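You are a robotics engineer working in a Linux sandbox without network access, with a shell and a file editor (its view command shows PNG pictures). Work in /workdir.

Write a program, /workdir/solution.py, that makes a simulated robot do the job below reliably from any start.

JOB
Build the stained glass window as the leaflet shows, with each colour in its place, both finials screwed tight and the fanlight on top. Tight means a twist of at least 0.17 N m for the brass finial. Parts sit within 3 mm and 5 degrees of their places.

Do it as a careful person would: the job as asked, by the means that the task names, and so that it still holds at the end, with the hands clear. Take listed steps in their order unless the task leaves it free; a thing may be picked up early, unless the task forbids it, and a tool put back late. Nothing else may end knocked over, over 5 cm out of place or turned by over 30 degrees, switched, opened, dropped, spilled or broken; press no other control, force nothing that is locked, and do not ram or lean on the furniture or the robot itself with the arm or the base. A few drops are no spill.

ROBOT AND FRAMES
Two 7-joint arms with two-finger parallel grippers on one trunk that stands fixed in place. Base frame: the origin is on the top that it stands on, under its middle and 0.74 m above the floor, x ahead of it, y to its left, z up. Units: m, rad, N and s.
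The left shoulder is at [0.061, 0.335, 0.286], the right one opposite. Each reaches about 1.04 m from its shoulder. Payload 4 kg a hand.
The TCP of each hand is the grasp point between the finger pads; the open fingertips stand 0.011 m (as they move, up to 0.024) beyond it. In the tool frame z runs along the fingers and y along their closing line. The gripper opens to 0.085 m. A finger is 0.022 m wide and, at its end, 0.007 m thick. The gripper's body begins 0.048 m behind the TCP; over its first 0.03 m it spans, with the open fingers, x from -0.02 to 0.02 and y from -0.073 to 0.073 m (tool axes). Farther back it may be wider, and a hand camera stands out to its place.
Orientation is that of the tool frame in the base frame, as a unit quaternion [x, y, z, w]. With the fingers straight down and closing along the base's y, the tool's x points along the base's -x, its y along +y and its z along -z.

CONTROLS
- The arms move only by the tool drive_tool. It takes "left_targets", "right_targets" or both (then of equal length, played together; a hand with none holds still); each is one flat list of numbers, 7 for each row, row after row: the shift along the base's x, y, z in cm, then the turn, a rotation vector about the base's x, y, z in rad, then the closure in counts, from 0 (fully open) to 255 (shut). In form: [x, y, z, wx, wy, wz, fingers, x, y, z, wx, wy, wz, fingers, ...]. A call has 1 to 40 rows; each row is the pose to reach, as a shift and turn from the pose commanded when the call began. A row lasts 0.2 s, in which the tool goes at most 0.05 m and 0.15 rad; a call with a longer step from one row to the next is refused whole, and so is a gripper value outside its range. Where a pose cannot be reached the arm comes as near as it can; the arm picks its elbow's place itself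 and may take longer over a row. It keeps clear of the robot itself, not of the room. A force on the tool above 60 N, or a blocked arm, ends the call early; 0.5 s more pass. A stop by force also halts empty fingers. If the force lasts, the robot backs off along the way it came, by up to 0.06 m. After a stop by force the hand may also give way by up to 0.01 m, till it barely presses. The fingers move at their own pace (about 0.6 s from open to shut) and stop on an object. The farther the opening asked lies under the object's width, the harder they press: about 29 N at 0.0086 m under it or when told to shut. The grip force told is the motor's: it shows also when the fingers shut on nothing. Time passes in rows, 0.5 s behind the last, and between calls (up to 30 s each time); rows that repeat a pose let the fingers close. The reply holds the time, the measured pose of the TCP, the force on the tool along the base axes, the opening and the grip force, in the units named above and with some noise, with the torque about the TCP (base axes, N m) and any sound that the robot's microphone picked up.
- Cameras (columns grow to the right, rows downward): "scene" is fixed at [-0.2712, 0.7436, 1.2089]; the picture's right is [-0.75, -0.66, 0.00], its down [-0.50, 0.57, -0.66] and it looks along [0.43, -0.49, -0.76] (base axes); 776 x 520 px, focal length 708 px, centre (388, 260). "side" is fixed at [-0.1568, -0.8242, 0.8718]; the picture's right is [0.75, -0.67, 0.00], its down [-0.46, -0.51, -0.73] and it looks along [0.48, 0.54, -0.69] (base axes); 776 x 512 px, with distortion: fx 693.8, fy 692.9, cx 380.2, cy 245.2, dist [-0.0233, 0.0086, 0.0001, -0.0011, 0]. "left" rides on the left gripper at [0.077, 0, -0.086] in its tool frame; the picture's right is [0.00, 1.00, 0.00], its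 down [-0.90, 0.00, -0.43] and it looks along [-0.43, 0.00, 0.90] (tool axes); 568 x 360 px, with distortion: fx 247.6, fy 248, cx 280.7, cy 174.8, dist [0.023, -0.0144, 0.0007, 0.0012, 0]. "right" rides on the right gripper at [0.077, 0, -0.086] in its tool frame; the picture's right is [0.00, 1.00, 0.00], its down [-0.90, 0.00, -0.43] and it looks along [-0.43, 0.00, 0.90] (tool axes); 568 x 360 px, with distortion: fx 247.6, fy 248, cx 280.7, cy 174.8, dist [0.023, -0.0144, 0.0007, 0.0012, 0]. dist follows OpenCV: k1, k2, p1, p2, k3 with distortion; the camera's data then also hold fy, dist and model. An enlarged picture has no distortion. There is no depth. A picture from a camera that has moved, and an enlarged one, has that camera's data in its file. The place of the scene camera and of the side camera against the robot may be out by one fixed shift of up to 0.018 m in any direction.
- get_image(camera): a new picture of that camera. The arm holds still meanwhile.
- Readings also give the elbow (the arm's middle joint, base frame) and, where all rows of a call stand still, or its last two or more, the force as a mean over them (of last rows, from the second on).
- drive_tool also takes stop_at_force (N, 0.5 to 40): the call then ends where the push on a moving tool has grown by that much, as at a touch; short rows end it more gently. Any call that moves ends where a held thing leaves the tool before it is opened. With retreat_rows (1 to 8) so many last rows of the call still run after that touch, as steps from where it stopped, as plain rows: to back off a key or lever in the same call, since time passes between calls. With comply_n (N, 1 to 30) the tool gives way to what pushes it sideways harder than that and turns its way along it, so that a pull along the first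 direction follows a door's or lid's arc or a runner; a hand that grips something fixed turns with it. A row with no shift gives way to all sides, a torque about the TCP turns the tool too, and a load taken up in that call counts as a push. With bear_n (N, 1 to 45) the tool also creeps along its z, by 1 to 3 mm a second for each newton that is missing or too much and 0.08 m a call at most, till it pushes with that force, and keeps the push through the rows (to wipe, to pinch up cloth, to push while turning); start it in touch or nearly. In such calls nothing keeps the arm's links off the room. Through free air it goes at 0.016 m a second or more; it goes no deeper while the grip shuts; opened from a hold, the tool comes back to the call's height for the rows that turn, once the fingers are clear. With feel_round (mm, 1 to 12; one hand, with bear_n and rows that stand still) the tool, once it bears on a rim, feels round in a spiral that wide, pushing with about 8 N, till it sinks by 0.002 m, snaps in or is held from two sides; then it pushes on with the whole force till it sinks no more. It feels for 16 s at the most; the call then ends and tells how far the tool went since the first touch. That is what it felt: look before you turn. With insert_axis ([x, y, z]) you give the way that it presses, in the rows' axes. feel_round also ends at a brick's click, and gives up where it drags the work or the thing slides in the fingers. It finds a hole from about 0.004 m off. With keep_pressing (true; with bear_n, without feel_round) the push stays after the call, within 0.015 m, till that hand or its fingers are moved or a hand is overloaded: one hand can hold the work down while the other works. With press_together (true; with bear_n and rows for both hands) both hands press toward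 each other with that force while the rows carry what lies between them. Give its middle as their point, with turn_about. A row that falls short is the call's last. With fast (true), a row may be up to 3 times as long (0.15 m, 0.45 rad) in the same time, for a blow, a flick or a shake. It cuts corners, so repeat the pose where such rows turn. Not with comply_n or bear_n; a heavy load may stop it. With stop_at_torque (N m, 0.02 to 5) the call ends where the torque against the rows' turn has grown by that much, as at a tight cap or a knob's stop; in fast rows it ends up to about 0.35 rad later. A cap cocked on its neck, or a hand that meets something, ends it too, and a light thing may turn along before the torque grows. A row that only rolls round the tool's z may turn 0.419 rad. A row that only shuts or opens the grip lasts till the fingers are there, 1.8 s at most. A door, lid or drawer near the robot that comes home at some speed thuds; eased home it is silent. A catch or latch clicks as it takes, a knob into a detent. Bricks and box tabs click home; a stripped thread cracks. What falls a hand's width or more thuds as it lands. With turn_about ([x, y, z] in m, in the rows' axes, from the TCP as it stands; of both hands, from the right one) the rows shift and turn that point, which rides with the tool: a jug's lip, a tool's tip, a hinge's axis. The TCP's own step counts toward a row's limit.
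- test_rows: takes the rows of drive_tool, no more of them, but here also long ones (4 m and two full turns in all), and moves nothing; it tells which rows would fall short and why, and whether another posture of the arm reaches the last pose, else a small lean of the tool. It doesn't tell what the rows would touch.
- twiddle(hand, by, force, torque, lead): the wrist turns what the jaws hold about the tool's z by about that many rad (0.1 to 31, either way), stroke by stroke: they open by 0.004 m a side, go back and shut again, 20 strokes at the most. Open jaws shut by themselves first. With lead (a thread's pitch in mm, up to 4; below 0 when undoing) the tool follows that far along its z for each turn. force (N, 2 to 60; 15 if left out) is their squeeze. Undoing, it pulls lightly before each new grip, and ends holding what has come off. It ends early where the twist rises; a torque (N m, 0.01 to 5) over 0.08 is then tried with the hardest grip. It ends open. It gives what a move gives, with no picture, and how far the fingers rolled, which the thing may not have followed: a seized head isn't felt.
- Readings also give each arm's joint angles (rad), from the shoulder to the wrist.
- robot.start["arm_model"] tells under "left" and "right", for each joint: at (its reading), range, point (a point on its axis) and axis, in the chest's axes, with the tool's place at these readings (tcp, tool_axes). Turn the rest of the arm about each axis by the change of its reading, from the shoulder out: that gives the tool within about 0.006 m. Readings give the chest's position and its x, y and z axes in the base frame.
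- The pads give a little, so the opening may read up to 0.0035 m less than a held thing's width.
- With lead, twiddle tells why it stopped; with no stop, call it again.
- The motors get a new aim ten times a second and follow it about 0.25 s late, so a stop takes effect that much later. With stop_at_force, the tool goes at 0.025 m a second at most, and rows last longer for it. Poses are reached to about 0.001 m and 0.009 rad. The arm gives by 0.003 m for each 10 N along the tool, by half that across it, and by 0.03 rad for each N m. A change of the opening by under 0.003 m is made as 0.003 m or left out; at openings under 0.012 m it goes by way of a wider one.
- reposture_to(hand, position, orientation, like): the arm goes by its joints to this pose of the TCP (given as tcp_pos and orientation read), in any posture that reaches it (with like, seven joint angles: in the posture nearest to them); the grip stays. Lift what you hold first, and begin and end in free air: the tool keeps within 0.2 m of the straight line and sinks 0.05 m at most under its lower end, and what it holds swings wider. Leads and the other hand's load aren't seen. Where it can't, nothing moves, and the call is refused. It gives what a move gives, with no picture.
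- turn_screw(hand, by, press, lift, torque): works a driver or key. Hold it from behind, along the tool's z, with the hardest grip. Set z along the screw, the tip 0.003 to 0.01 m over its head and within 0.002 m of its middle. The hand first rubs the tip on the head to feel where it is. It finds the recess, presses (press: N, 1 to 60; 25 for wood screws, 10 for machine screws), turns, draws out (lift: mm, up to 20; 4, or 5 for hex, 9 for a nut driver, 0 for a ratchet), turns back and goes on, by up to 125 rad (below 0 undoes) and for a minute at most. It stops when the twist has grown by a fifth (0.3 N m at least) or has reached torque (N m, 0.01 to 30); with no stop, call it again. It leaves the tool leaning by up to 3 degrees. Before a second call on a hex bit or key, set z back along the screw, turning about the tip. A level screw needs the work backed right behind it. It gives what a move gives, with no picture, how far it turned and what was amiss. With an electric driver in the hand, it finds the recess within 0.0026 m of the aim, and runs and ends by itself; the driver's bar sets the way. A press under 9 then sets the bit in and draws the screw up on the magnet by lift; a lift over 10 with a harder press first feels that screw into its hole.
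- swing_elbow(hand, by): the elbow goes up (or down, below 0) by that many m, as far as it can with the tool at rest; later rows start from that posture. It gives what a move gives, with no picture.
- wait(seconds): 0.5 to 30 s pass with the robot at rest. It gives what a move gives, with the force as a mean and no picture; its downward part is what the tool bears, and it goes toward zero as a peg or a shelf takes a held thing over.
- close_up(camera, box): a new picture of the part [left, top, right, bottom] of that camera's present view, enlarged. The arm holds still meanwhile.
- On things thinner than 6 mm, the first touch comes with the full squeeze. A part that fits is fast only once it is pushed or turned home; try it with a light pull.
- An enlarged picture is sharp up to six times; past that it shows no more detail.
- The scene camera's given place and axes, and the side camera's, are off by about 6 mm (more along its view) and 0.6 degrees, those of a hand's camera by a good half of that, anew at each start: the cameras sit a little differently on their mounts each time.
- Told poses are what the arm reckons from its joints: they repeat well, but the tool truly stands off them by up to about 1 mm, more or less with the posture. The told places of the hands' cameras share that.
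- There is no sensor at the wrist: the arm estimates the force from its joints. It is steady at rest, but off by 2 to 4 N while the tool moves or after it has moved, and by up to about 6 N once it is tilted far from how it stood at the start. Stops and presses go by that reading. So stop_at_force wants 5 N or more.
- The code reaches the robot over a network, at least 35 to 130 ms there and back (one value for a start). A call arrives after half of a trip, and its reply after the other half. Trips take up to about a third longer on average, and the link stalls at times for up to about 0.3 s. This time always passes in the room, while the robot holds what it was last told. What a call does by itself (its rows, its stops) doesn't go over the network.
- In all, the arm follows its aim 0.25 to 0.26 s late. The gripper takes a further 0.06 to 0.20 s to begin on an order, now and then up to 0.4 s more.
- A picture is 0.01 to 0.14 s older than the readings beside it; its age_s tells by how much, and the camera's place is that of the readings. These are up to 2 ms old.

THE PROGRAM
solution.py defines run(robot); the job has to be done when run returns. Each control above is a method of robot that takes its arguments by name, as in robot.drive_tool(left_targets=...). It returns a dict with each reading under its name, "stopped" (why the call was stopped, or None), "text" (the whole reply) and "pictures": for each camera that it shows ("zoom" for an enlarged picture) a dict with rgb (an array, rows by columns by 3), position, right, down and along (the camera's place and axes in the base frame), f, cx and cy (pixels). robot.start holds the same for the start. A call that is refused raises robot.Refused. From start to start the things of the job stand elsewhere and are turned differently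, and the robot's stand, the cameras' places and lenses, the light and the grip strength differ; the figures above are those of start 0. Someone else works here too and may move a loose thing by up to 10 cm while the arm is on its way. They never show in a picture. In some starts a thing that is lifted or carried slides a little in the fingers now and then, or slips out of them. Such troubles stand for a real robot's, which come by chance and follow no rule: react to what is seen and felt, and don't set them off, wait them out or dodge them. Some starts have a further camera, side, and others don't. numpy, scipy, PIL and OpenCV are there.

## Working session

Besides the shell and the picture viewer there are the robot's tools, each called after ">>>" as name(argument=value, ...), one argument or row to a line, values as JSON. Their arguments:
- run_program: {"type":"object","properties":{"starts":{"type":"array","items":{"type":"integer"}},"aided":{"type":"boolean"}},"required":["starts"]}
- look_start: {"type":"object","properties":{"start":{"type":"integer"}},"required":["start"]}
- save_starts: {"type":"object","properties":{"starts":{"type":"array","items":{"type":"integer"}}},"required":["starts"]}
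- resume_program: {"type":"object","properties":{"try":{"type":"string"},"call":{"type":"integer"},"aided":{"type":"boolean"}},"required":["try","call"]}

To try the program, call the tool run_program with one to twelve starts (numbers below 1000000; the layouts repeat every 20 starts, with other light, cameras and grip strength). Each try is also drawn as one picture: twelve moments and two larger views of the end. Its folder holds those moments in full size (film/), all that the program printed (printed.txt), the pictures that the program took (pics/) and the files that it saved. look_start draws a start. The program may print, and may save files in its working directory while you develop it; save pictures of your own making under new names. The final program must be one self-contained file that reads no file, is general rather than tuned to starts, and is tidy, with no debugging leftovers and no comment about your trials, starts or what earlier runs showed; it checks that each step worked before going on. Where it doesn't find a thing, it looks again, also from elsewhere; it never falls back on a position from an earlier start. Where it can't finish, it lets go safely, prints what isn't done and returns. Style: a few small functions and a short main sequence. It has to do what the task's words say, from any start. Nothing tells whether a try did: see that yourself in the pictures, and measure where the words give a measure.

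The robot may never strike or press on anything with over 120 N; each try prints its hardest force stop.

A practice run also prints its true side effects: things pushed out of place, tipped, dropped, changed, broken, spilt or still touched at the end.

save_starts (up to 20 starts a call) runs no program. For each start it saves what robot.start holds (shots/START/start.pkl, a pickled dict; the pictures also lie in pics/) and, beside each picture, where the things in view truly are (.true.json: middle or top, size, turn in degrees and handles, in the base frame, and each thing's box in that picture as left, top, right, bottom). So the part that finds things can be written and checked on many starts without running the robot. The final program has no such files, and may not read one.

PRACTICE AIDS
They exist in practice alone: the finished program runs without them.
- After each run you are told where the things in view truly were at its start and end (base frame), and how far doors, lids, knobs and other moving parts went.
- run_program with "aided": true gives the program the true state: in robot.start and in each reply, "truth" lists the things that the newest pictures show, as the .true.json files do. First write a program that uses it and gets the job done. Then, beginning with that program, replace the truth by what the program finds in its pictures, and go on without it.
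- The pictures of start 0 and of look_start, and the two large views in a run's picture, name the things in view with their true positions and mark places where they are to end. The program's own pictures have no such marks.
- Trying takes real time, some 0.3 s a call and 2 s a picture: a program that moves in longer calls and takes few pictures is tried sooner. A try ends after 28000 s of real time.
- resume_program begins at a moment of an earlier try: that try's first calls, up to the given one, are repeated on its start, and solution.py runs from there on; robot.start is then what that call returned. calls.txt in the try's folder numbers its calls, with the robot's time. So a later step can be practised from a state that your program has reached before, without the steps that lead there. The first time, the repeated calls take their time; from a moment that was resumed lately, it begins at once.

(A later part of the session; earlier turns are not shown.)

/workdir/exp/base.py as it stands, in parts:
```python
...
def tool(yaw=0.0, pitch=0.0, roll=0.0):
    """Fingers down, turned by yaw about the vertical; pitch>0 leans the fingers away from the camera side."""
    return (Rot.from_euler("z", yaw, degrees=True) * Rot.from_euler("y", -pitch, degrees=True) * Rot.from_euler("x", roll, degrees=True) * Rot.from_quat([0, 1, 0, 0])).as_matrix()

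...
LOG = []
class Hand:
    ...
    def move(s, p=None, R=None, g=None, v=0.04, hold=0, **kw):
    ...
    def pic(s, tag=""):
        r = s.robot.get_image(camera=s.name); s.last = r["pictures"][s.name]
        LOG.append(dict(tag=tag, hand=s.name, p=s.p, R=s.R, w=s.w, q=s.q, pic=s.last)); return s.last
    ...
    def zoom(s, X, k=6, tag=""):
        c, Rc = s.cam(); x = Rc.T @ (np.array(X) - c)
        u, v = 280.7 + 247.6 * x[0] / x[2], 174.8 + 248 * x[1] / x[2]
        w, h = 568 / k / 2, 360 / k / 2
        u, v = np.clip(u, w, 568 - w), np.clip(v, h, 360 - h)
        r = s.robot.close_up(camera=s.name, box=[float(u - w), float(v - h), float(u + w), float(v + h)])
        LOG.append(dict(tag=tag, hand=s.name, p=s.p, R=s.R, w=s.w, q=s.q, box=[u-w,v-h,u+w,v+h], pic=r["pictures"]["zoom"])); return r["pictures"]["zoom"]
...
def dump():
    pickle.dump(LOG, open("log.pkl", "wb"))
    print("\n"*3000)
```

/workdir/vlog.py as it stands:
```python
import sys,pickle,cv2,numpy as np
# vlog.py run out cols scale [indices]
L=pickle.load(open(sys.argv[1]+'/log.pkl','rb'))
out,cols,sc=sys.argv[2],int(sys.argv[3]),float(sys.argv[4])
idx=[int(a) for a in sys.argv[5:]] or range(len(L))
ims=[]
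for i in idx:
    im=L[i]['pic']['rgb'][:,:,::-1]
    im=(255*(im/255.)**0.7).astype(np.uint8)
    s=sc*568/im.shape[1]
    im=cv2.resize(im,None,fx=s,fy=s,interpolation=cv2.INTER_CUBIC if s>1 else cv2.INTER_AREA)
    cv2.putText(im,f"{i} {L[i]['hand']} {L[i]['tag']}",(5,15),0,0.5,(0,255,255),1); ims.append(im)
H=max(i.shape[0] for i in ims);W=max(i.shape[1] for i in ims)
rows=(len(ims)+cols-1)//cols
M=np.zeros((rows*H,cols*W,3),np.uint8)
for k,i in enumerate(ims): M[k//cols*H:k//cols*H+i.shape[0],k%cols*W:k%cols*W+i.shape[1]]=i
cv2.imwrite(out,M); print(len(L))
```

View /workdir/tmp/a.png

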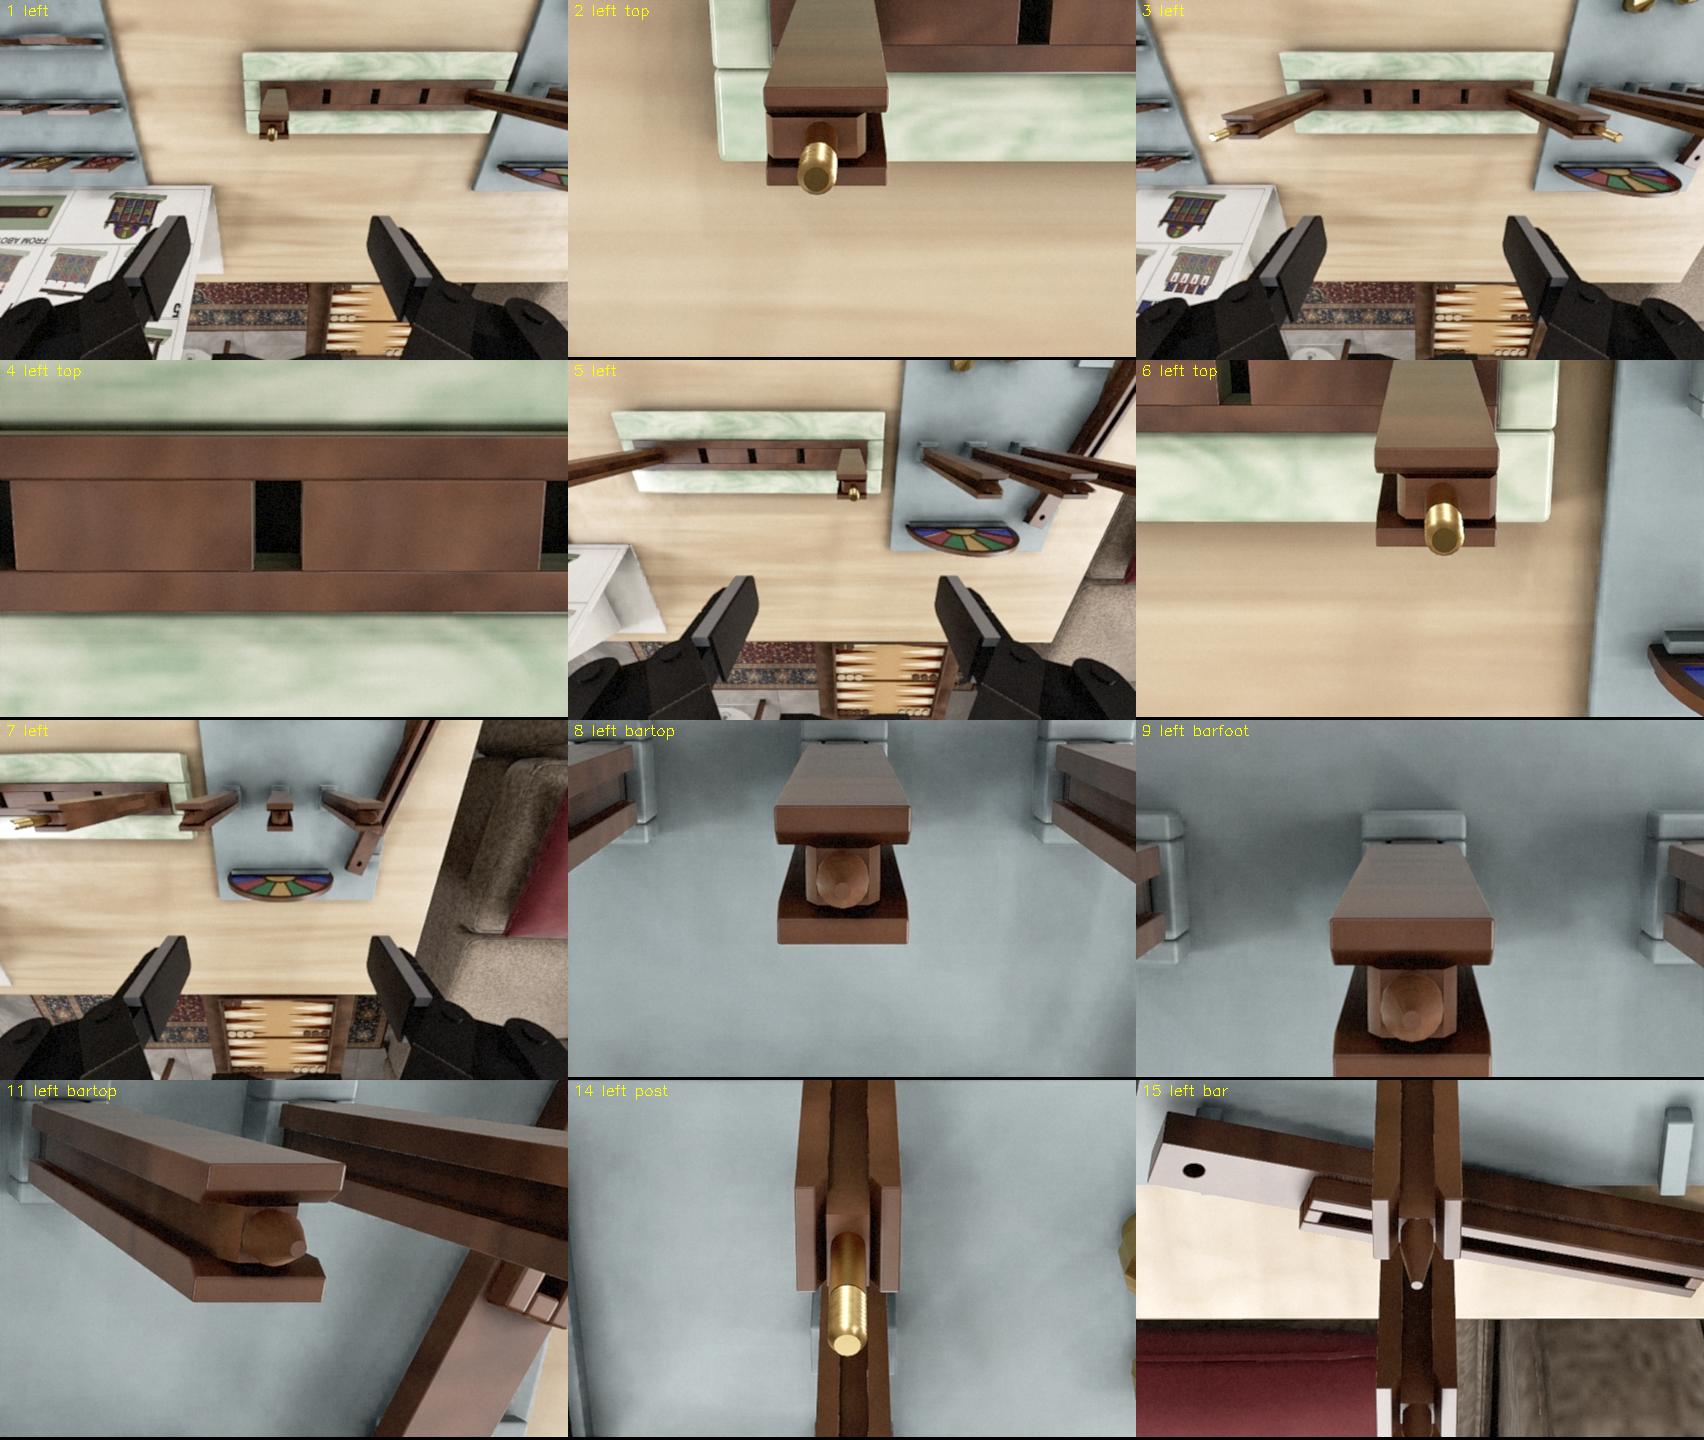

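View /workdir/tmp/b.png

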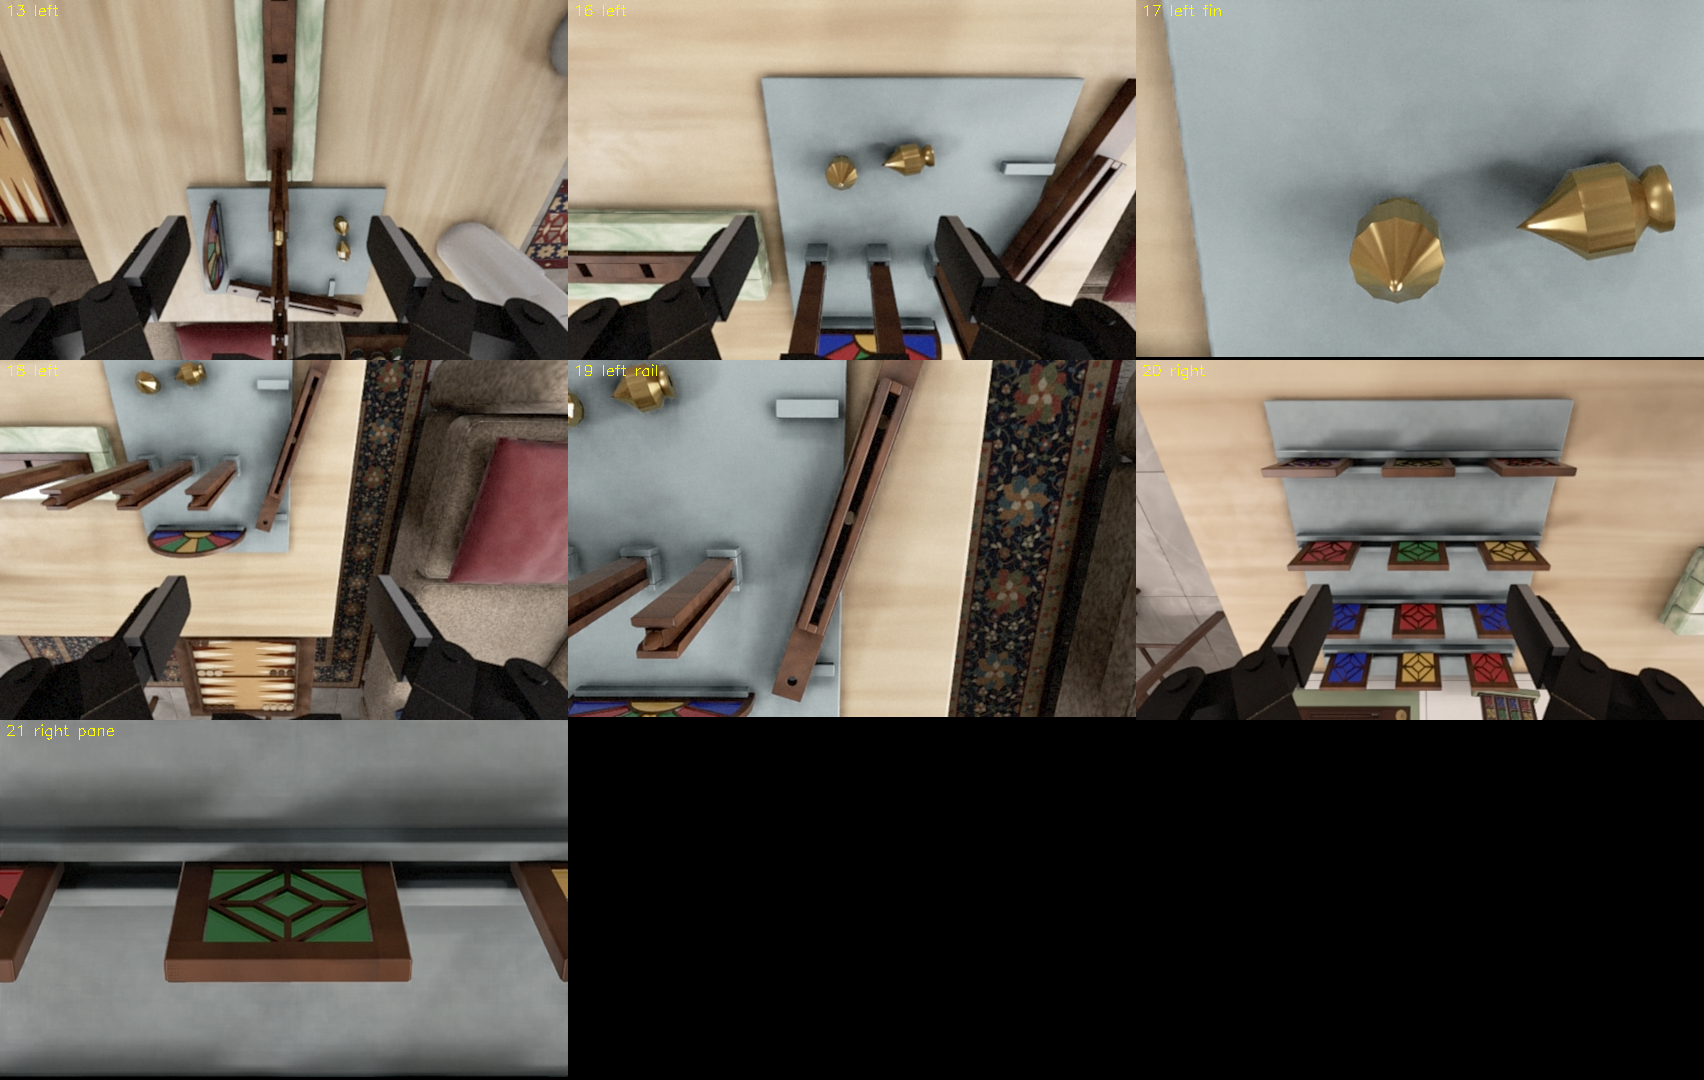

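```bash
cd /workdir; cat > exp/e2.py <<'EOF'
def run(robot):
    L, Rr = Hand(robot, "left"), Hand(robot, "right")
    L.move([0.40, 0.028, 0.30], tool(0)); L.pic("cal")
    for yaw in (45, 90, 135, 180):
        L.move([0.40, 0.028, 0.30], tool(yaw)); L.pic("cal")
    L.move([0.36, 0.028, 0.28], tool(180, -35)); L.pic("cal")
    L.move([0.30, 0.028, 0.22], tool(180, -70)); L.pic("cal")
    L.zoom([0.391, -0.092, 0.19], 4, "post"); L.zoom([0.391, 0.148, 0.19], 4, "post"); L.zoom([0.391, 0.028, 0.04], 2, "sill")
    L.move([0.30, 0.20, 0.25], tool(180, -70)); L.pic("cal")
    L.zoom([0.391, 0.148, 0.19], 4, "post"); L.zoom([0.39, 0.25, 0.19], 4, "bar"); L.zoom([0.39, 0.25, 0.02], 5, "barfoot"); L.zoom([0.5, 0.31, 0.04], 3, "fan")
    L.move([0.30, 0.20, 0.32], tool(180, -30)); L.pic("cal")
    L.move([0.39, 0.25, 0.30], tool(90)); L.pic("cal")
    L.move(g=130)
    L.move([0.39, 0.25, 0.165], hold=1); L.pic("pre")
    L.move(g=255); L.pic("grip")
    L.move([0.39, 0.25, 0.20], v=0.01)
    L.move([0.33, 0.22, 0.30]); L.pic("held"); L.zoom([0.33, 0.22, 0.15], 6, "tip")
    Rr.move([0.308, -0.72, 0.40]); Rr.move([0.35, -0.35, 0.40], tool(-90))
    Rr.move([0.30, -0.05, 0.34], tool(-90, -40)); Rr.pic()
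    Rr.move([0.27, 0.10, 0.13], tool(-90, -70)); Rr.pic(); Rr.zoom([0.33, 0.22, 0.15], 5, "tip")
    L.move(R=tool(180)); Rr.pic(); Rr.zoom([0.33, 0.22, 0.15], 5, "tip")
    L.move(R=tool(120)); Rr.pic(); Rr.zoom([0.33, 0.22, 0.15], 5, "tip")
    L.move([0.33, 0.22, 0.38], R=tool(90)); Rr.pic(); Rr.zoom([0.33, 0.22, 0.23], 5, "tip")
    Rr.zoom([0.27, 0.26, 0.02], 3, "fin")
    Rr.zoom([0.39, 0.25, 0.02], 6, "socket")
    print(robot.get_image(camera="scene").get("truth"))
    dump()
EOF
cat exp/base.py exp/e2.py > solution.py
```

```text
(no output)
```

>>> run_program(
  starts=[0],
  aided=true,
)

```text
start 0: the program ran to its end; ended at 47 s after 55 calls; force stops 0; side effects: or bar2 is still touched; picture: runs/005_start0/film.png
truly, at the start (base frame, m): orosi window frame middle [0.391, 0.028, 0.103], turned -90.0 degrees; grooved bar middle [0.39, 0.37, 0.102], turned -90.0 degrees; grooved bar middle [0.39, 0.31, 0.102], turned -90.0 degrees; grooved bar middle [0.39, 0.25, 0.102], turned -90.0 degrees; red pane middle [0.405, -0.42, 0.033], turned -90.0 degrees; blue pane middle [0.405, -0.5, 0.033], turned -90.0 degrees; blue pane middle [0.48, -0.5, 0.033], turned -90.0 degrees; red pane middle [0.48, -0.34, 0.033], turned -90.0 degrees; yellow pane middle [0.33, -0.34, 0.033], turned -90.0 degrees; green pane middle [0.255, -0.42, 0.033], turned -90.0 degrees; green pane middle [0.33, -0.42, 0.033], turned -90.0 degrees; yellow pane middle [0.48, -0.42, 0.033], turned -90.0 degrees; blue pane middle [0.405, -0.34, 0.033], turned -90.0 degrees; red pane middle [0.255, -0.34, 0.033], turned -90.0 degrees; red pane middle [0.33, -0.5, 0.033], turned -90.0 degrees; blue pane middle [0.254, -0.5, 0.033], turned -90.0 degrees
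truly, at the end (base frame, m): orosi window frame middle [0.391, 0.028, 0.103], turned -90.0 degrees; grooved bar middle [0.39, 0.37, 0.102], turned -90.0 degrees; grooved bar middle [0.39, 0.31, 0.102], turned -90.0 degrees; grooved bar middle [0.33, 0.22, 0.317], turned -90.0 degrees; red pane middle [0.405, -0.42, 0.033], turned -90.0 degrees; blue pane middle [0.405, -0.5, 0.033], turned -90.0 degrees; blue pane middle [0.48, -0.5, 0.033], turned -90.0 degrees; red pane middle [0.48, -0.34, 0.033], turned -90.0 degrees; yellow pane middle [0.33, -0.34, 0.033], turned -90.0 degrees; green pane middle [0.255, -0.42, 0.033], turned -90.0 degrees; green pane middle [0.33, -0.42, 0.033], turned -90.0 degrees; yellow pane middle [0.48, -0.42, 0.033], turned -90.0 degrees; blue pane middle [0.405, -0.34, 0.033], turned -90.0 degrees; red pane middle [0.255, -0.34, 0.033], turned -90.0 degrees; red pane middle [0.33, -0.5, 0.033], turned -90.0 degrees; blue pane middle [0.254, -0.5, 0.033], turned -90.0 degrees
```

```bash
cd /workdir; grep -v '^$' runs/005_start0/printed.txt | cut -c1-220 | sed -n '1,26p' ; python3 vlog.py runs/005_start0 tmp/a.png 3 1 6 7 9 11 12 13 14 17 19 20 23 25 27 29 30
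```

```text
move left t 1.5 p [0.4001 0.0282 0.3002] err mm [0.1 0.2 0.2] rot [ 0.    -0.002  0.   ] F [ 1.4 -1.4  1. ] T [0.07, 0.15, -0.21] w 0.0852 0.2 q [ 0.36   0.415 -0.553  1.421  0.22   1.367  2.222] stopped None
move left t 3.6 p [0.4003 0.0286 0.2999] err mm [ 0.3  0.6 -0.1] rot [ 0.003  0.003 -0.001] F [ 0.6 -1.1  0. ] T [0.05, 0.18, -0.04] w 0.0852 0.2 q [ 0.461  0.393 -0.391  1.422  0.148  1.36   1.501] stopped None
move left t 5.6 p [0.3998 0.0281 0.3   ] err mm [-0.2  0.1  0. ] rot [-0.003  0.     0.003] F [ 1.  -1.8  0. ] T [0.1, 0.37, 0.06] w 0.0852 0.0 q [ 0.56   0.372 -0.236  1.433  0.084  1.346  0.768] stopped None
move left t 7.7 p [0.3996 0.0283 0.2999] err mm [-0.4  0.3 -0.1] rot [-0.004 -0.    -0.   ] F [ 1.5 -1.2 -0.1] T [0.15, 0.19, -0.01] w 0.0852 0.2 q [ 0.66   0.36  -0.089  1.438  0.028  1.34   0.037] stopped None
move left t 9.8 p [0.3997 0.0278 0.2996] err mm [-0.3 -0.2 -0.4] rot [-0.006  0.     0.004] F [ 1.2 -0.5 -1.5] T [-0.11, 0.23, 0.0] w 0.0852 0.1 q [ 0.761  0.358  0.056  1.442 -0.024  1.342 -0.705] stopped None
move left t 11.5 p [0.3603 0.0279 0.2805] err mm [ 0.3 -0.1  0.5] rot [-0.003 -0.003  0.001] F [ 0.1 -1.8 -0.1] T [0.06, 0.12, 0.08] w 0.0852 0.1 q [ 1.381  0.141  0.225  1.998  0.712  0.873 -1.595] stopped None
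move left t 13.5 p [0.2994 0.0282 0.2199] err mm [-0.6  0.2 -0.1] rot [-0.003 -0.001 -0.002] F [ 0.1 -2.2 -0.4] T [-0.06, 0.01, 0.39] w 0.0852 0.1 q [ 2.1    0.642  0.492  2.337  1.279  0.988 -2.84 ] stopped None
move left t 16.3 p [0.2995 0.1004 0.2331] err mm [ -0.5 -99.6 -16.9] rot [0.006 0.002 0.002] F [-0.6 -3.   0.2] T [-0.22, -0.09, 0.48] w 0.0852 0.0 q [ 1.686  0.52  -0.127  2.529  1.318  1.304 -3.054] stopped None
    >> left hand out of reach, approached as far as the arm can: row 3 (row 3: joint 4, 7 at its end (1 is at the shoulder); short by 0.031 m and 0.0 rad)
move left t 19.5 p [0.3    0.1997 0.3204] err mm [ 0.  -0.3  0.4] rot [-0.005 -0.     0.003] F [ 1.  -1.9 -0.7] T [0.12, -0.07, 0.11] w 0.0852 0.1 q [ 1.265 -0.367  0.176  2.225  0.595  1.093 -1.328] stopped None
move left t 22.7 p [0.3903 0.2504 0.2997] err mm [ 0.3  0.4 -0.3] rot [-0.003  0.003  0.   ] F [ 1.5 -0.8  0.3] T [-0.09, 0.08, 0.08] w 0.0852 0.1 q [ 2.236 -0.609  1.388  1.808  0.595  1.478  0.623] stopped None
move left t 24.0 p [0.3901 0.2504 0.2996] err mm [ 0.1  0.4 -0.4] rot [-0.001  0.001  0.   ] F [ 1.5 -0.9  0.3] T [-0.08, 0.06, 0.08] w 0.042 0.0 q [ 2.234 -0.607  1.388  1.81   0.595  1.477  0.621] stopped None
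move left t 25.6 p [0.3904 0.2498 0.1646] err mm [ 0.4 -0.2 -0.4] rot [-0.001  0.004  0.   ] F [ 1.1 -0.7  0.4] T [0.08, 0.3, -0.03] w 0.042 0.1 q [ 2.389 -0.731  1.669  2.087  0.82   1.131  0.456] stopped None
move left t 27.3 p [0.3905 0.25   0.1648] err mm [ 0.5  0.  -0.2] rot [-0.001  0.001  0.   ] F [ 1.1 -0.5  0.6] T [0.06, 0.26, -0.04] w 0.018 28.7 q [ 2.388 -0.73   1.667  2.089  0.82   1.131  0.454] stopped None
move left t 28.8 p [0.3899 0.2499 0.1999] err mm [-0.1 -0.1 -0.1] rot [-0.001  0.001  0.   ] F [ 0.9 -0.8 -0.2] T [0.07, 0.31, -0.05] w 0.018 28.6 q [ 2.335 -0.689  1.581  2.03   0.744  1.216  0.51 ] stopped None
move left t 30.1 p [0.3296 0.2199 0.3001] err mm [-0.4 -0.1  0.1] rot [-0.001  0.001  0.001] F [ 1.6 -1.1 -0.3] T [-0.05, 0.24, -0.17] w 0.018 28.5 q [ 2.169 -0.529  1.232  1.929  0.499  1.426  0.504] stopped None
move right t 31.7 p [ 0.3076 -0.7199  0.4001] err mm [-0.4  0.1  0.1] rot [-0.    -0.002  0.   ] F [-1.   0.1 -0.4] T [0.17, -0.11, 0.09] w 0.0852 0.1 q [-1.197  0.38  -0.318  1.107  0.119  1.67  -2.232] stopped None
move right t 37.7 p [ 0.3436 -0.4025  0.3994] err mm [ -6.4 -52.5  -0.6] rot [-0.004 -0.004  0.225] F [-2.5  1.5  0.9] T [-0.04, -0.43, -0.07] w 0.0852 0.1 q [ 0.766  0.829  2.337  1.639 -0.648  2.047 -3.061] stopped Non
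    >> right hand out of reach, approached as far as the arm can: row 12 (row 12: joint 6, 7 at its end (1 is at the shoulder); short by 0.024 m and 0.105 rad)
move right t 38.5 p [ 0.3429 -0.4005  0.3984] err mm [  42.9 -350.5   58.4] rot [-0.699 -0.083  0.215] F [-0.6  0.9 -0.4] T [0.02, -0.2, -0.03] w 0.0852 0.1 q [ 0.771  0.833  2.34   1.646 -0.646  2.047 -3.06 ] stopped No
    >> right hand out of reach, approached as far as the arm can: row 1 (row 1: joint 6, 7 at its end (1 is at the shoulder); short by 0.033 m and 0.07 rad)
move right t 39.3 p [ 0.34   -0.3931  0.3925] err mm [  70.  -493.1  262.5] rot [-1.196 -0.146  0.193] F [ 0.6  1.1 -1. ] T [0.02, -0.14, 0.16] w 0.0852 0.1 q [ 0.782  0.834  2.34   1.67  -0.646  2.053 -3.054] stopped No
    >> right hand out of reach, approached as far as the arm can: row 1 (row 1: joint 6, 7 at its end (1 is at the shoulder); short by 0.029 m and 0.07 rad)
move left t 42.6 p [0.3307 0.2202 0.2997] err mm [ 0.7  0.2 -0.3] rot [-0.004  0.     0.008] F [ 1.2 -0.5 -0.3] T [-0.01, 0.19, -0.07] w 0.018 29.1 q [ 1.721 -0.143  1.222  1.929  0.138  1.264 -0.553] stopped None
move left t 45.2 p [0.3305 0.2204 0.3005] err mm [0.5 0.4 0.5] rot [-0.002  0.001  0.007] F [ 2.1 -1.6  0.2] T [0.07, 0.36, 0.06] w 0.018 28.9 q [ 2.035 -0.367  1.29   1.927  0.36   1.337  0.19 ] stopped None
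move left t 46.9 p [0.3305 0.2201 0.3802] err mm [0.5 0.1 0.2] rot [-0.001  0.001  0.006] F [ 2.3 -0.1 -1. ] T [0.01, 0.39, -0.2] w 0.018 28.4 q [ 2.122 -0.485  1.131  1.7    0.435  1.655  0.562] stopped None
32
```

View /workdir/tmp/a.png

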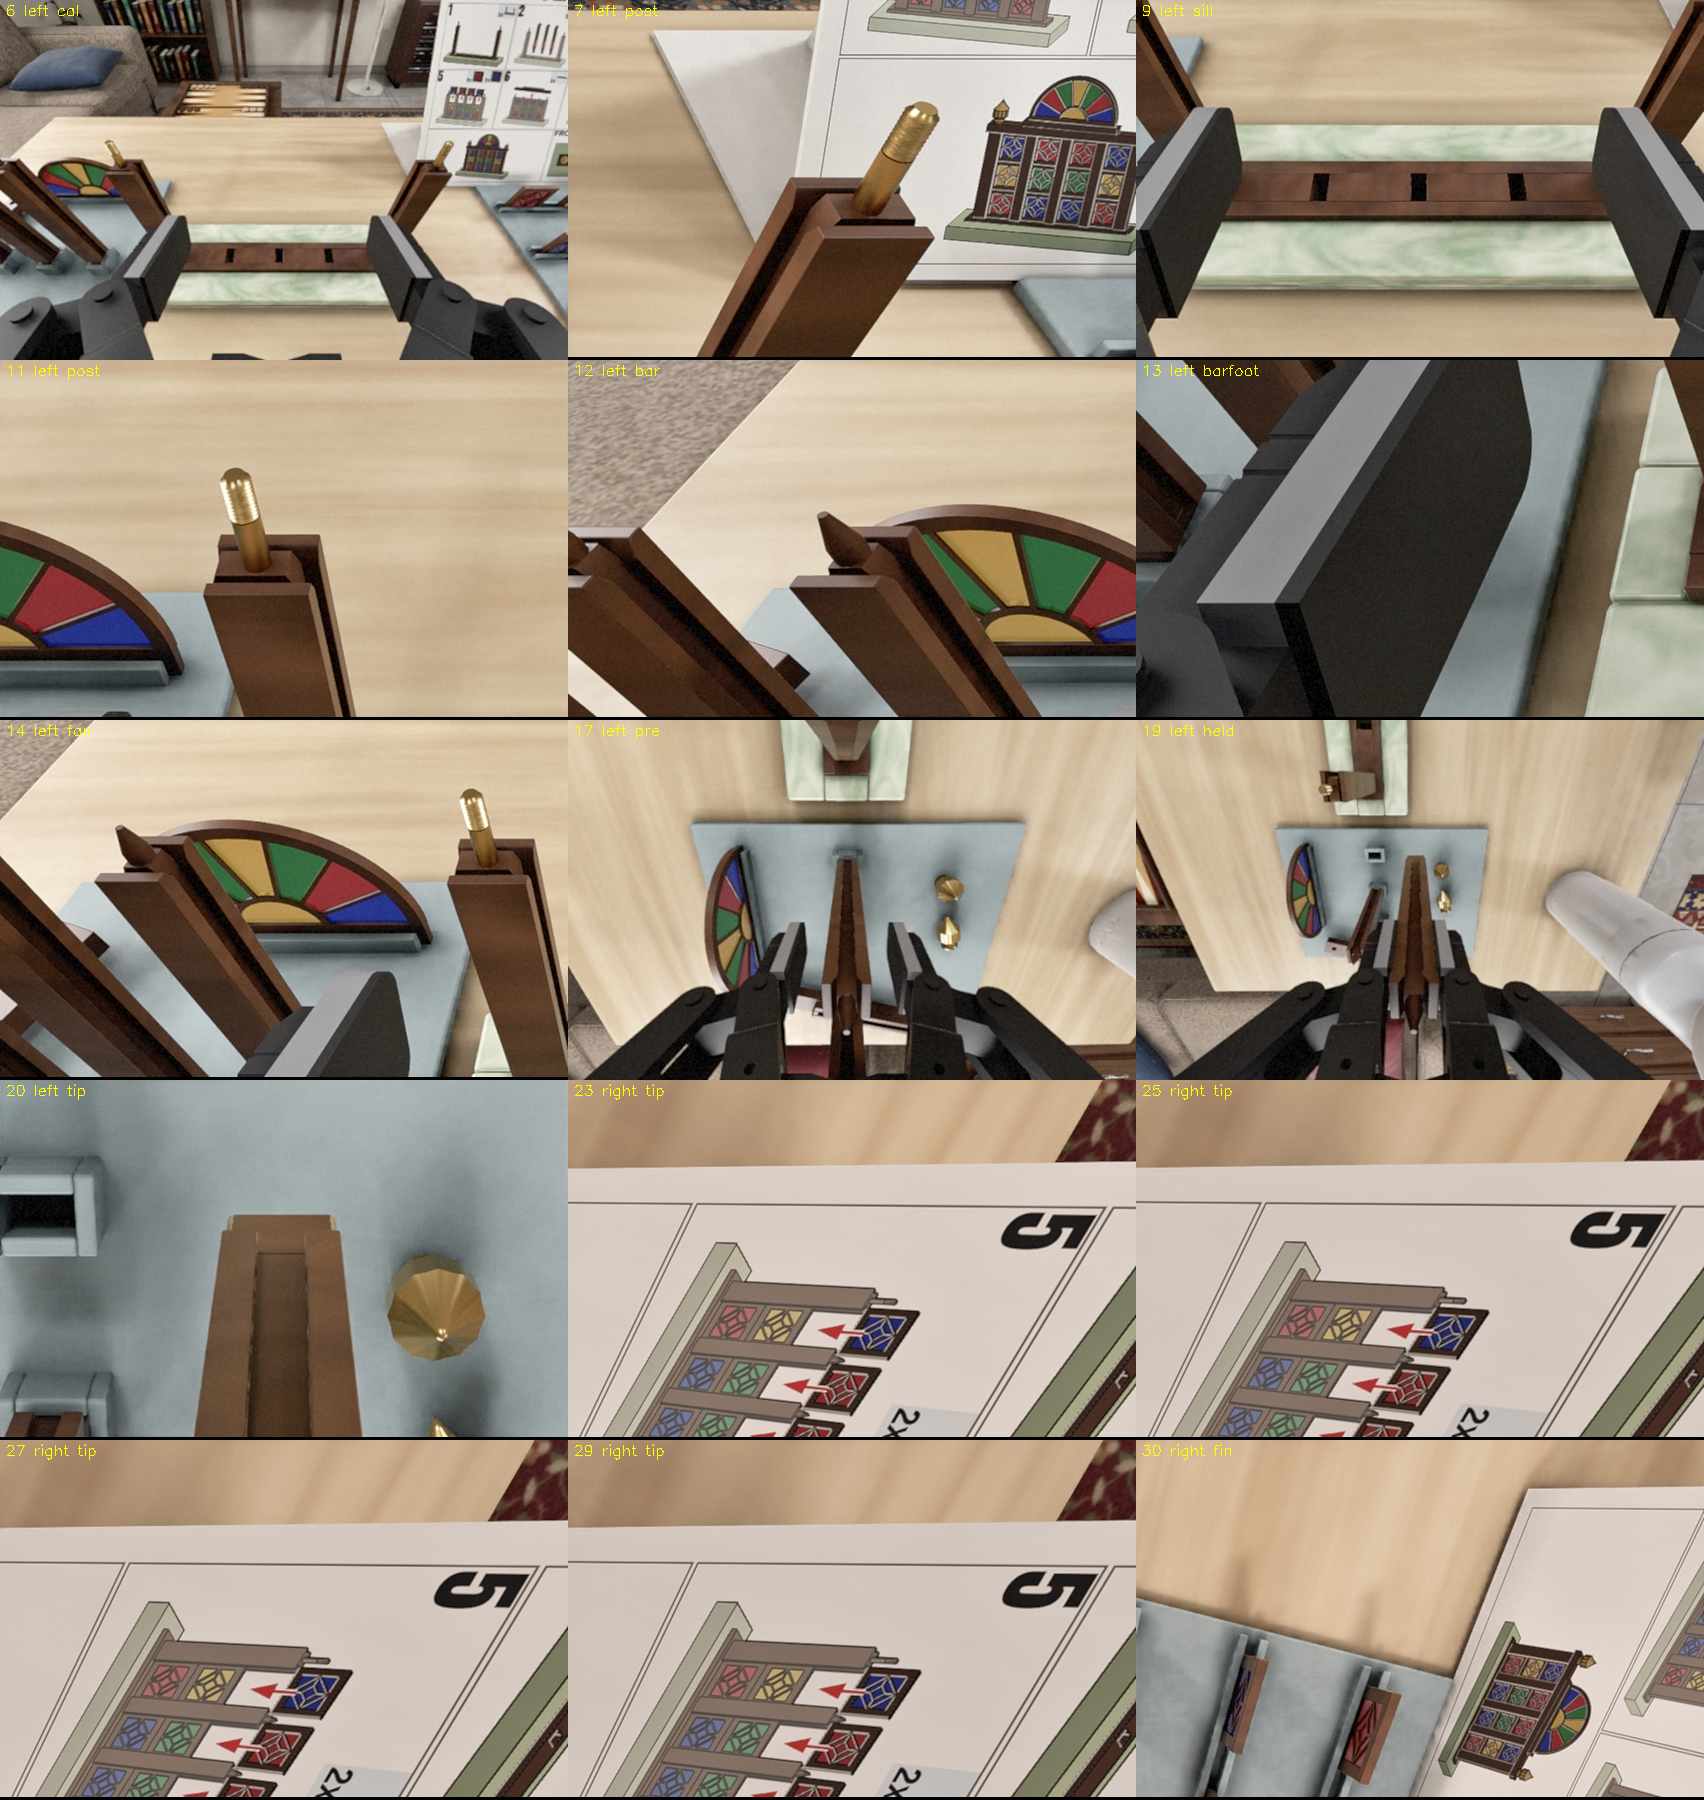

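```bash
cd /workdir; cat > geo.py <<'EOF'
import numpy as np, cv2, pickle
from scipy.spatial.transform import Rotation as Rot
from scipy.optimize import least_squares
def load(run): return pickle.load(open(f'runs/{run}/log.pkl','rb'))
def campose(pic, he=np.zeros(6)):
    R=np.array([pic['right'],pic['down'],pic['along']]).T
    U,_,V=np.linalg.svd(R); R=U@V
    return np.array(pic['position'])+R@he[:3], R@Rot.from_rotvec(he[3:]).as_matrix()
def K(pic): return np.array([[pic['f'],0,pic['cx']],[0,pic.get('fy',pic['f']),pic['cy']],[0,0,1.]])
def norm(pic,uv,off=0.0):
    return cv2.undistortPoints(np.array(uv,float).reshape(-1,1,2)+off,K(pic),np.array(pic.get('dist',np.zeros(5)),float)).reshape(-1,2)
def proj(pic,X,he=np.zeros(6),off=0.0):
    c,R=campose(pic,he); x=(np.atleast_2d(X)-c)@R
    return cv2.projectPoints(x,np.zeros(3),np.zeros(3),K(pic),np.array(pic.get('dist',np.zeros(5)),float))[0].reshape(-1,2)-off
def ray(pic,uv,he=np.zeros(6),off=0.0):
    c,R=campose(pic,he); n=norm(pic,uv,off); d=np.c_[n,np.ones(len(n))]@R.T
    return c,d/np.linalg.norm(d,axis=1)[:,None]
def onplane(pic,uv,axis,val,he=np.zeros(6),off=0.0):
    c,d=ray(pic,uv,he,off); return c+d*((val-c[axis])/d[:,axis])[:,None]
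def tri(obs,he=np.zeros(6),off=0.0):
    A=np.zeros((3,3));b=np.zeros(3);rs=[]
    for pic,uv in obs:
        c,d=ray(pic,[uv],he,off);M=np.eye(3)-np.outer(d[0],d[0]);A+=M;b+=M@c;rs.append((M,c))
    X=np.linalg.solve(A,b);return X,[round(float(np.linalg.norm(M@(X-c))*1e3),2) for M,c in rs]
EOF
cat > ba.py <<'EOF'
from geo import *
L=[l for r in ('004_start0','005_start0') for l in load(r) if l['hand']=='left' and 'dist' in l['pic'] and l['w']>0.08]
print(len(L))
sift=cv2.SIFT_create(contrastThreshold=0.02,enable_precise_upscale=True)
F=[]
for l in L:
    g=cv2.cvtColor(l['pic']['rgb'],cv2.COLOR_RGB2GRAY); m=np.full(g.shape,255,np.uint8); m[210:,:195]=0; m[210:,362:]=0; m[345:]=0
    k,d=sift.detectAndCompute(g,m); F.append((np.array([a.pt for a in k]),d))
pairs=[]
bf=cv2.BFMatcher()
for i in range(len(L)):
    for j in range(i+1,len(L)):
        ms=[a for a,b in bf.knnMatch(F[i][1],F[j][1],k=2) if a.distance<0.7*b.distance]
        if len(ms)>=8: pairs.append((i,j,F[i][0][[m.queryIdx for m in ms]],F[j][0][[m.trainIdx for m in ms]]))
print(len(pairs),sum(len(p[2]) for p in pairs))
def res(x,off):
    out=[]
    for i,j,a,b in pairs:
        c1,d1=ray(L[i]['pic'],a,x,off);c2,d2=ray(L[j]['pic'],b,x,off)
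        t=c2-c1;t/=np.linalg.norm(t)
        n1=np.cross(t,d1);n2=np.cross(t,d2)
        out.append((n1*d2).sum(1)/np.sqrt((n1**2).sum(1)+(n2**2).sum(1))*248)
    return np.concatenate(out)
for off in (0,0.5):
    s=least_squares(res,np.zeros(6),args=(off,),loss='cauchy',f_scale=1.5,x_scale=1e-3)
    s=least_squares(res,s.x,args=(off,),loss='cauchy',f_scale=0.3,x_scale=1e-3)
    print(off,np.round(s.x*1e3,2),np.median(abs(s.fun)),np.round(np.sqrt(np.diag(np.linalg.inv(s.jac.T@s.jac)))*0.3e3,2))
# pixel convention from zoom boxes
for l in load('004_start0'):
    if 'box' in l: print(np.round(l['box'],1),l['pic']['f'],l['pic']['cx'],l['pic']['cy'],l['pic']['rgb'].shape, l['pic']['along'],[k for k in l['pic']]); 
    
EOF
python3 ba.py | cut -c1-200 | head -9
```

```text
20
175 7015
0 [ 1.28  1.46  2.38 -0.69  0.72  0.75] 0.3203548015079113 [0.06 0.09 0.13 0.21 0.15 0.16]
0.5 [ 1.02  1.25  2.34  0.63 -0.3   0.52] 0.32186363880264157 [0.07 0.09 0.13 0.22 0.15 0.17]
[209.7  92.9 351.7 182.9] 986.4 284.2 325.1 (357, 568, 3) [ 0.4291  0.0012 -0.9033] ['position', 'right', 'down', 'along', 'f', 'cx', 'cy', 'age_s', 'rgb']
[233.8  68.8 328.5 128.8] 1483.7 281.3 632.1 (357, 568, 3) [ 4.295e-01 -8.000e-04 -9.031e-01] ['position', 'right', 'down', 'along', 'f', 'cx', 'cy', 'age_s', 'rgb']
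[208.6  92.4 350.6 182.4] 986.4 288.6 327.1 (357, 568, 3) [ 4.298e-01 -7.000e-04 -9.029e-01] ['position', 'right', 'down', 'along', 'f', 'cx', 'cy', 'age_s', 'rgb']
[225.   66.  338.6 138. ] 1236.4 278.6 540.6 (357, 568, 3) [ 4.292e-01 -3.000e-04 -9.032e-01] ['position', 'right', 'down', 'along', 'f', 'cx', 'cy', 'age_s', 'rgb']
[233.9  50.  328.6 110. ] 1485.9 280.9 744.9 (357, 568, 3) [ 4.292e-01 -3.000e-04 -9.032e-01] ['position', 'right', 'down', 'along', 'f', 'cx', 'cy', 'age_s', 'rgb']
```

```bash
cd /workdir; cat > m1.py <<'EOF'
from geo import *
np.set_printoptions(precision=4,suppress=True)
he=np.array([1.02,1.25,2.34,0.63,-0.3,0.52])*1e-3
A=[l['pic'] for l in load('004_start0')];B=[l['pic'] for l in load('005_start0')]
def T(n,*o): print(n,*tri(o,he,0.5))
def P(n,pic,uv,ax,val): print(n,onplane(pic,uv,ax,val,he,0.5).round(4).tolist())
T('stud+',(A[6],(308,182)),(A[14],(279,265)),(B[11],(235,114)))
T('stud-',(A[2],(248,180)),(B[7],(357,110)))
T('post+ near -y',(A[6],(239,87)),(A[14],(332,107)),(B[11],(310,225)))
T('post+ near +y',(A[6],(363,87)),(A[14],(331,212)),(B[11],(207,225)))
T('post- near +y',(A[2],(320,87)),(B[7],(259,228)))
T('bar tip',(A[8],(274,171)),(A[11],(298,168)))
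T('bar flange',(A[8],(207,86)),(A[11],(208,83)))
T('bar flange2',(A[8],(342,86)),(A[11],(343,83)))
T('bar flange far',(A[8],(210,224)),(A[11],(194,221)))
T('mort near',(A[4],(253,120)),(B[9],(290,200)))
T('mort far',(A[4],(302,210)),(B[9],(276,173)))
for z in (0.025,0.027,0.03):
  P('mort',A[4],[(253,120),(302,120),(253,210),(302,210),(11,120),(544,120),(280,75),(280,252)],2,z)
P('post',A[14],[(227,107),(243,107),(316,107),(332,107),(229,211),(331,212),(257,135),(299,135)],2,0.18)
P('post',A[6],[(239,87),(363,87),(240,186),(360,186),(262,114),(352,114),(273,158),(343,158)],2,0.18)
P('bar',A[8],[(207,86),(342,86),(210,224),(340,224),(238,126),(312,126),(248,160),(302,160)],2,0.18)
P('slab',A[3],[(144,52),(417,53),(158,133),(403,134)],2,0.02)
P('tray',A[16],[(194,78),(515,78)],2,0.008)
P('fin',A[17],[(214,256),(309,256)],2,0.03)
P('fin lying',A[17],[(382,227),(537,197),(432,174),(453,259),(472,163),(495,252),(515,167),(525,231)],2,0.022)
P('rail',A[19],[(204,333),(231,341),(224,321),(235,270),(254,275),(315,19),(337,22)],2,0.025)
EOF
python3 m1.py
```

```text
stud+ [0.3909 0.1536 0.2057] [0.08, 0.24, 0.25]
stud- [ 0.3909 -0.0967  0.2048] [0.19, 0.19]
post+ near -y [0.382  0.1413 0.1821] [0.95, 0.42, 0.71]
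post+ near +y [0.3819 0.1626 0.1825] [0.98, 0.33, 0.75]
post- near +y [ 0.3815 -0.0844  0.1828] [0.4, 0.4]
bar tip [0.3897 0.3103 0.1946] [0.14, 0.14]
bar flange [0.3808 0.3014 0.1817] [0.15, 0.15]
bar flange2 [0.3808 0.3192 0.1818] [0.15, 0.15]
bar flange far [0.3985 0.3015 0.1832] [0.15, 0.15]
mort near [0.381  0.0238 0.0309] [0.08, 0.08]
mort far [0.3994 0.0333 0.0295] [0.71, 0.71]
mort [[0.3817, 0.0236, 0.025], [0.3817, 0.0339, 0.025], [0.4002, 0.0235, 0.025], [0.4002, 0.0341, 0.025], [0.3817, -0.0274, 0.025], [0.3817, 0.085, 0.025], [0.3728, 0.0293, 0.025], [0.4092, 0.0293, 0.025]]
mort [[0.3815, 0.0236, 0.027], [0.3815, 0.0339, 0.027], [0.3999, 0.0235, 0.027], [0.3999, 0.034, 0.027], [0.3815, -0.0271, 0.027], [0.3815, 0.0847, 0.027], [0.3726, 0.0293, 0.027], [0.4088, 0.0293, 0.027]]
mort [[0.3811, 0.0237, 0.03], [0.3811, 0.0339, 0.03], [0.3994, 0.0236, 0.03], [0.3994, 0.034, 0.03], [0.3811, -0.0266, 0.03], [0.3811, 0.0841, 0.03], [0.3723, 0.0293, 0.03], [0.4082, 0.0293, 0.03]]
post [[0.3997, 0.1423, 0.18], [0.397, 0.1423, 0.18], [0.3848, 0.1423, 0.18], [0.3821, 0.1423, 0.18], [0.3998, 0.164, 0.18], [0.3819, 0.1643, 0.18], [0.3947, 0.148, 0.18], [0.3876, 0.148, 0.18]]
post [[0.3817, 0.1418, 0.18], [0.3817, 0.1635, 0.18], [0.3996, 0.1416, 0.18], [0.3996, 0.1636, 0.18], [0.3864, 0.1458, 0.18], [0.3864, 0.1617, 0.18], [0.3944, 0.1477, 0.18], [0.3944, 0.1603, 0.18]]
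bar [[0.3811, 0.3013, 0.18], [0.3811, 0.3193, 0.18], [0.3992, 0.3013, 0.18], [0.3993, 0.3194, 0.18], [0.3862, 0.3054, 0.18], [0.3862, 0.3153, 0.18], [0.3906, 0.3067, 0.18], [0.3906, 0.314, 0.18]]
slab [[0.3409, -0.1351, 0.02], [0.3424, 0.1937, 0.02], [0.4409, -0.1396, 0.02], [0.4423, 0.1985, 0.02]]
tray [[0.2204, 0.2174, 0.008], [0.2199, 0.4527, 0.008]]
fin [[0.2887, 0.2635, 0.03], [0.2886, 0.2882, 0.03]]
fin lying [[0.2838, 0.3079, 0.022], [0.2751, 0.348, 0.022], [0.2688, 0.3199, 0.022], [0.2932, 0.3278, 0.022], [0.2658, 0.3299, 0.022], [0.2911, 0.339, 0.022], [0.2668, 0.3411, 0.022], [0.2848, 0.3463, 0.022]]
rail [[0.485, 0.4012, 0.025], [0.4919, 0.4225, 0.025], [0.4746, 0.4173, 0.025], [0.4333, 0.4265, 0.025], [0.4372, 0.4407, 0.025], [0.2751, 0.4774, 0.025], [0.2766, 0.491, 0.025]]
```

```bash
cd /workdir; cat > exp/e3.py <<'EOF'
def tr(robot, key):
    t = robot.get_image(camera="scene").get("truth")
    print("TRUTH", [(a["name"][:3], a["centre"], a["yaw"], a["tilt"]) for a in t if key(a)])
def run(robot):
    L, Rr = Hand(robot, "left"), Hand(robot, "right")
    L.move([0.39, 0.25, 0.30], tool(90), g=130)
    L.move([0.39, 0.25, 0.170], hold=1)
    L.move(g=255)
    L.move([0.39, 0.25, 0.20], v=0.01)
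    L.move([0.39, 0.25, 0.39])
    L.move([0.33, 0.088, 0.39])
    L.move([0.33, 0.088, 0.27])
    Rr.move([0.308, -0.72, 0.40], tool(90)); Rr.move([0.35, -0.35, 0.40], tool(180))
    Rr.move([0.28, -0.12, 0.30], tool(235, -40))
    Rr.move([0.26, 0.01, 0.09], tool(235, -75)); Rr.pic(); Rr.zoom([0.33, 0.088, 0.12], 4, "tip")
    L.move(R=tool(145)); Rr.zoom([0.33, 0.088, 0.12], 4, "tip")
    L.move(R=tool(55)); Rr.zoom([0.33, 0.088, 0.12], 4, "tip")
    L.move(R=tool(90))
    L.move([0.3907, 0.0888, 0.27]); L.move([0.3907, 0.0888, 0.20], hold=1); L.pic(); L.zoom([0.3907, 0.0888, 0.03], 6, "tip")
    for dx, dy in ((0, 0), (0.002, 0), (0, 0.002), (-0.003, -0.003), (0, 0)):
        print("OFFSET", dx, dy)
        L.move([0.3907 + dx, 0.0888 + dy, 0.197], tool(90), hold=1)
        L.move([0.3907 + dx, 0.0888 + dy, 0.166], v=0.005, stop_at_force=7)
        Rr.zoom([0.39, 0.088, 0.04], 5, "ins")
        if (dx, dy) != (0, 0) or len(LOG) < 9: L.move(L.cp * [1, 1, 0] + [0, 0, 0.197])
    L.move(g=130); L.move(L.cp + [0, 0, 0.1])
    tr(robot, lambda a: "pane" not in a["name"])
    dump()
EOF
cat exp/base.py exp/e3.py > solution.py
```

```text
(no output)
```

>>> run_program(
  starts=[0],
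  aided=true,
)

```text
start 0: the program ran to its end; ended at 54 s after 44 calls; force stops 0; side effects: none; picture: runs/006_start0/film.png
truly, at the start (base frame, m): orosi window frame middle [0.391, 0.028, 0.103], turned -90.0 degrees; grooved bar middle [0.39, 0.37, 0.102], turned -90.0 degrees; grooved bar middle [0.39, 0.31, 0.102], turned -90.0 degrees; grooved bar middle [0.39, 0.25, 0.102], turned -90.0 degrees; red pane middle [0.405, -0.42, 0.033], turned -90.0 degrees; blue pane middle [0.405, -0.5, 0.033], turned -90.0 degrees; blue pane middle [0.48, -0.5, 0.033], turned -90.0 degrees; red pane middle [0.48, -0.34, 0.033], turned -90.0 degrees; yellow pane middle [0.33, -0.34, 0.033], turned -90.0 degrees; green pane middle [0.255, -0.42, 0.033], turned -90.0 degrees; green pane middle [0.33, -0.42, 0.033], turned -90.0 degrees; yellow pane middle [0.48, -0.42, 0.033], turned -90.0 degrees; blue pane middle [0.405, -0.34, 0.033], turned -90.0 degrees; red pane middle [0.255, -0.34, 0.033], turned -90.0 degrees; red pane middle [0.33, -0.5, 0.033], turned -90.0 degrees; blue pane middle [0.254, -0.5, 0.033], turned -90.0 degrees
truly, at the end (base frame, m): orosi window frame middle [0.391, 0.028, 0.103], turned -90.0 degrees; grooved bar middle [0.39, 0.37, 0.102], turned -90.0 degrees; grooved bar middle [0.39, 0.31, 0.102], turned -90.0 degrees; grooved bar middle [0.391, 0.089, 0.1], turned -90.0 degrees; red pane middle [0.405, -0.42, 0.033], turned -90.0 degrees; blue pane middle [0.405, -0.5, 0.033], turned -90.0 degrees; blue pane middle [0.48, -0.5, 0.033], turned -90.0 degrees; red pane middle [0.48, -0.34, 0.033], turned -90.0 degrees; yellow pane middle [0.33, -0.34, 0.033], turned -90.0 degrees; green pane middle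 [0.255, -0.42, 0.033], turned -90.0 degrees; green pane middle [0.33, -0.42, 0.033], turned -90.0 degrees; yellow pane middle [0.48, -0.42, 0.033], turned -90.0 degrees; blue pane middle [0.405, -0.34, 0.033], turned -90.0 degrees; red pane middle [0.255, -0.34, 0.033], turned -90.0 degrees; red pane middle [0.33, -0.5, 0.033], turned -90.0 degrees; blue pane middle [0.254, -0.5, 0.033], turned -90.0 degrees
```

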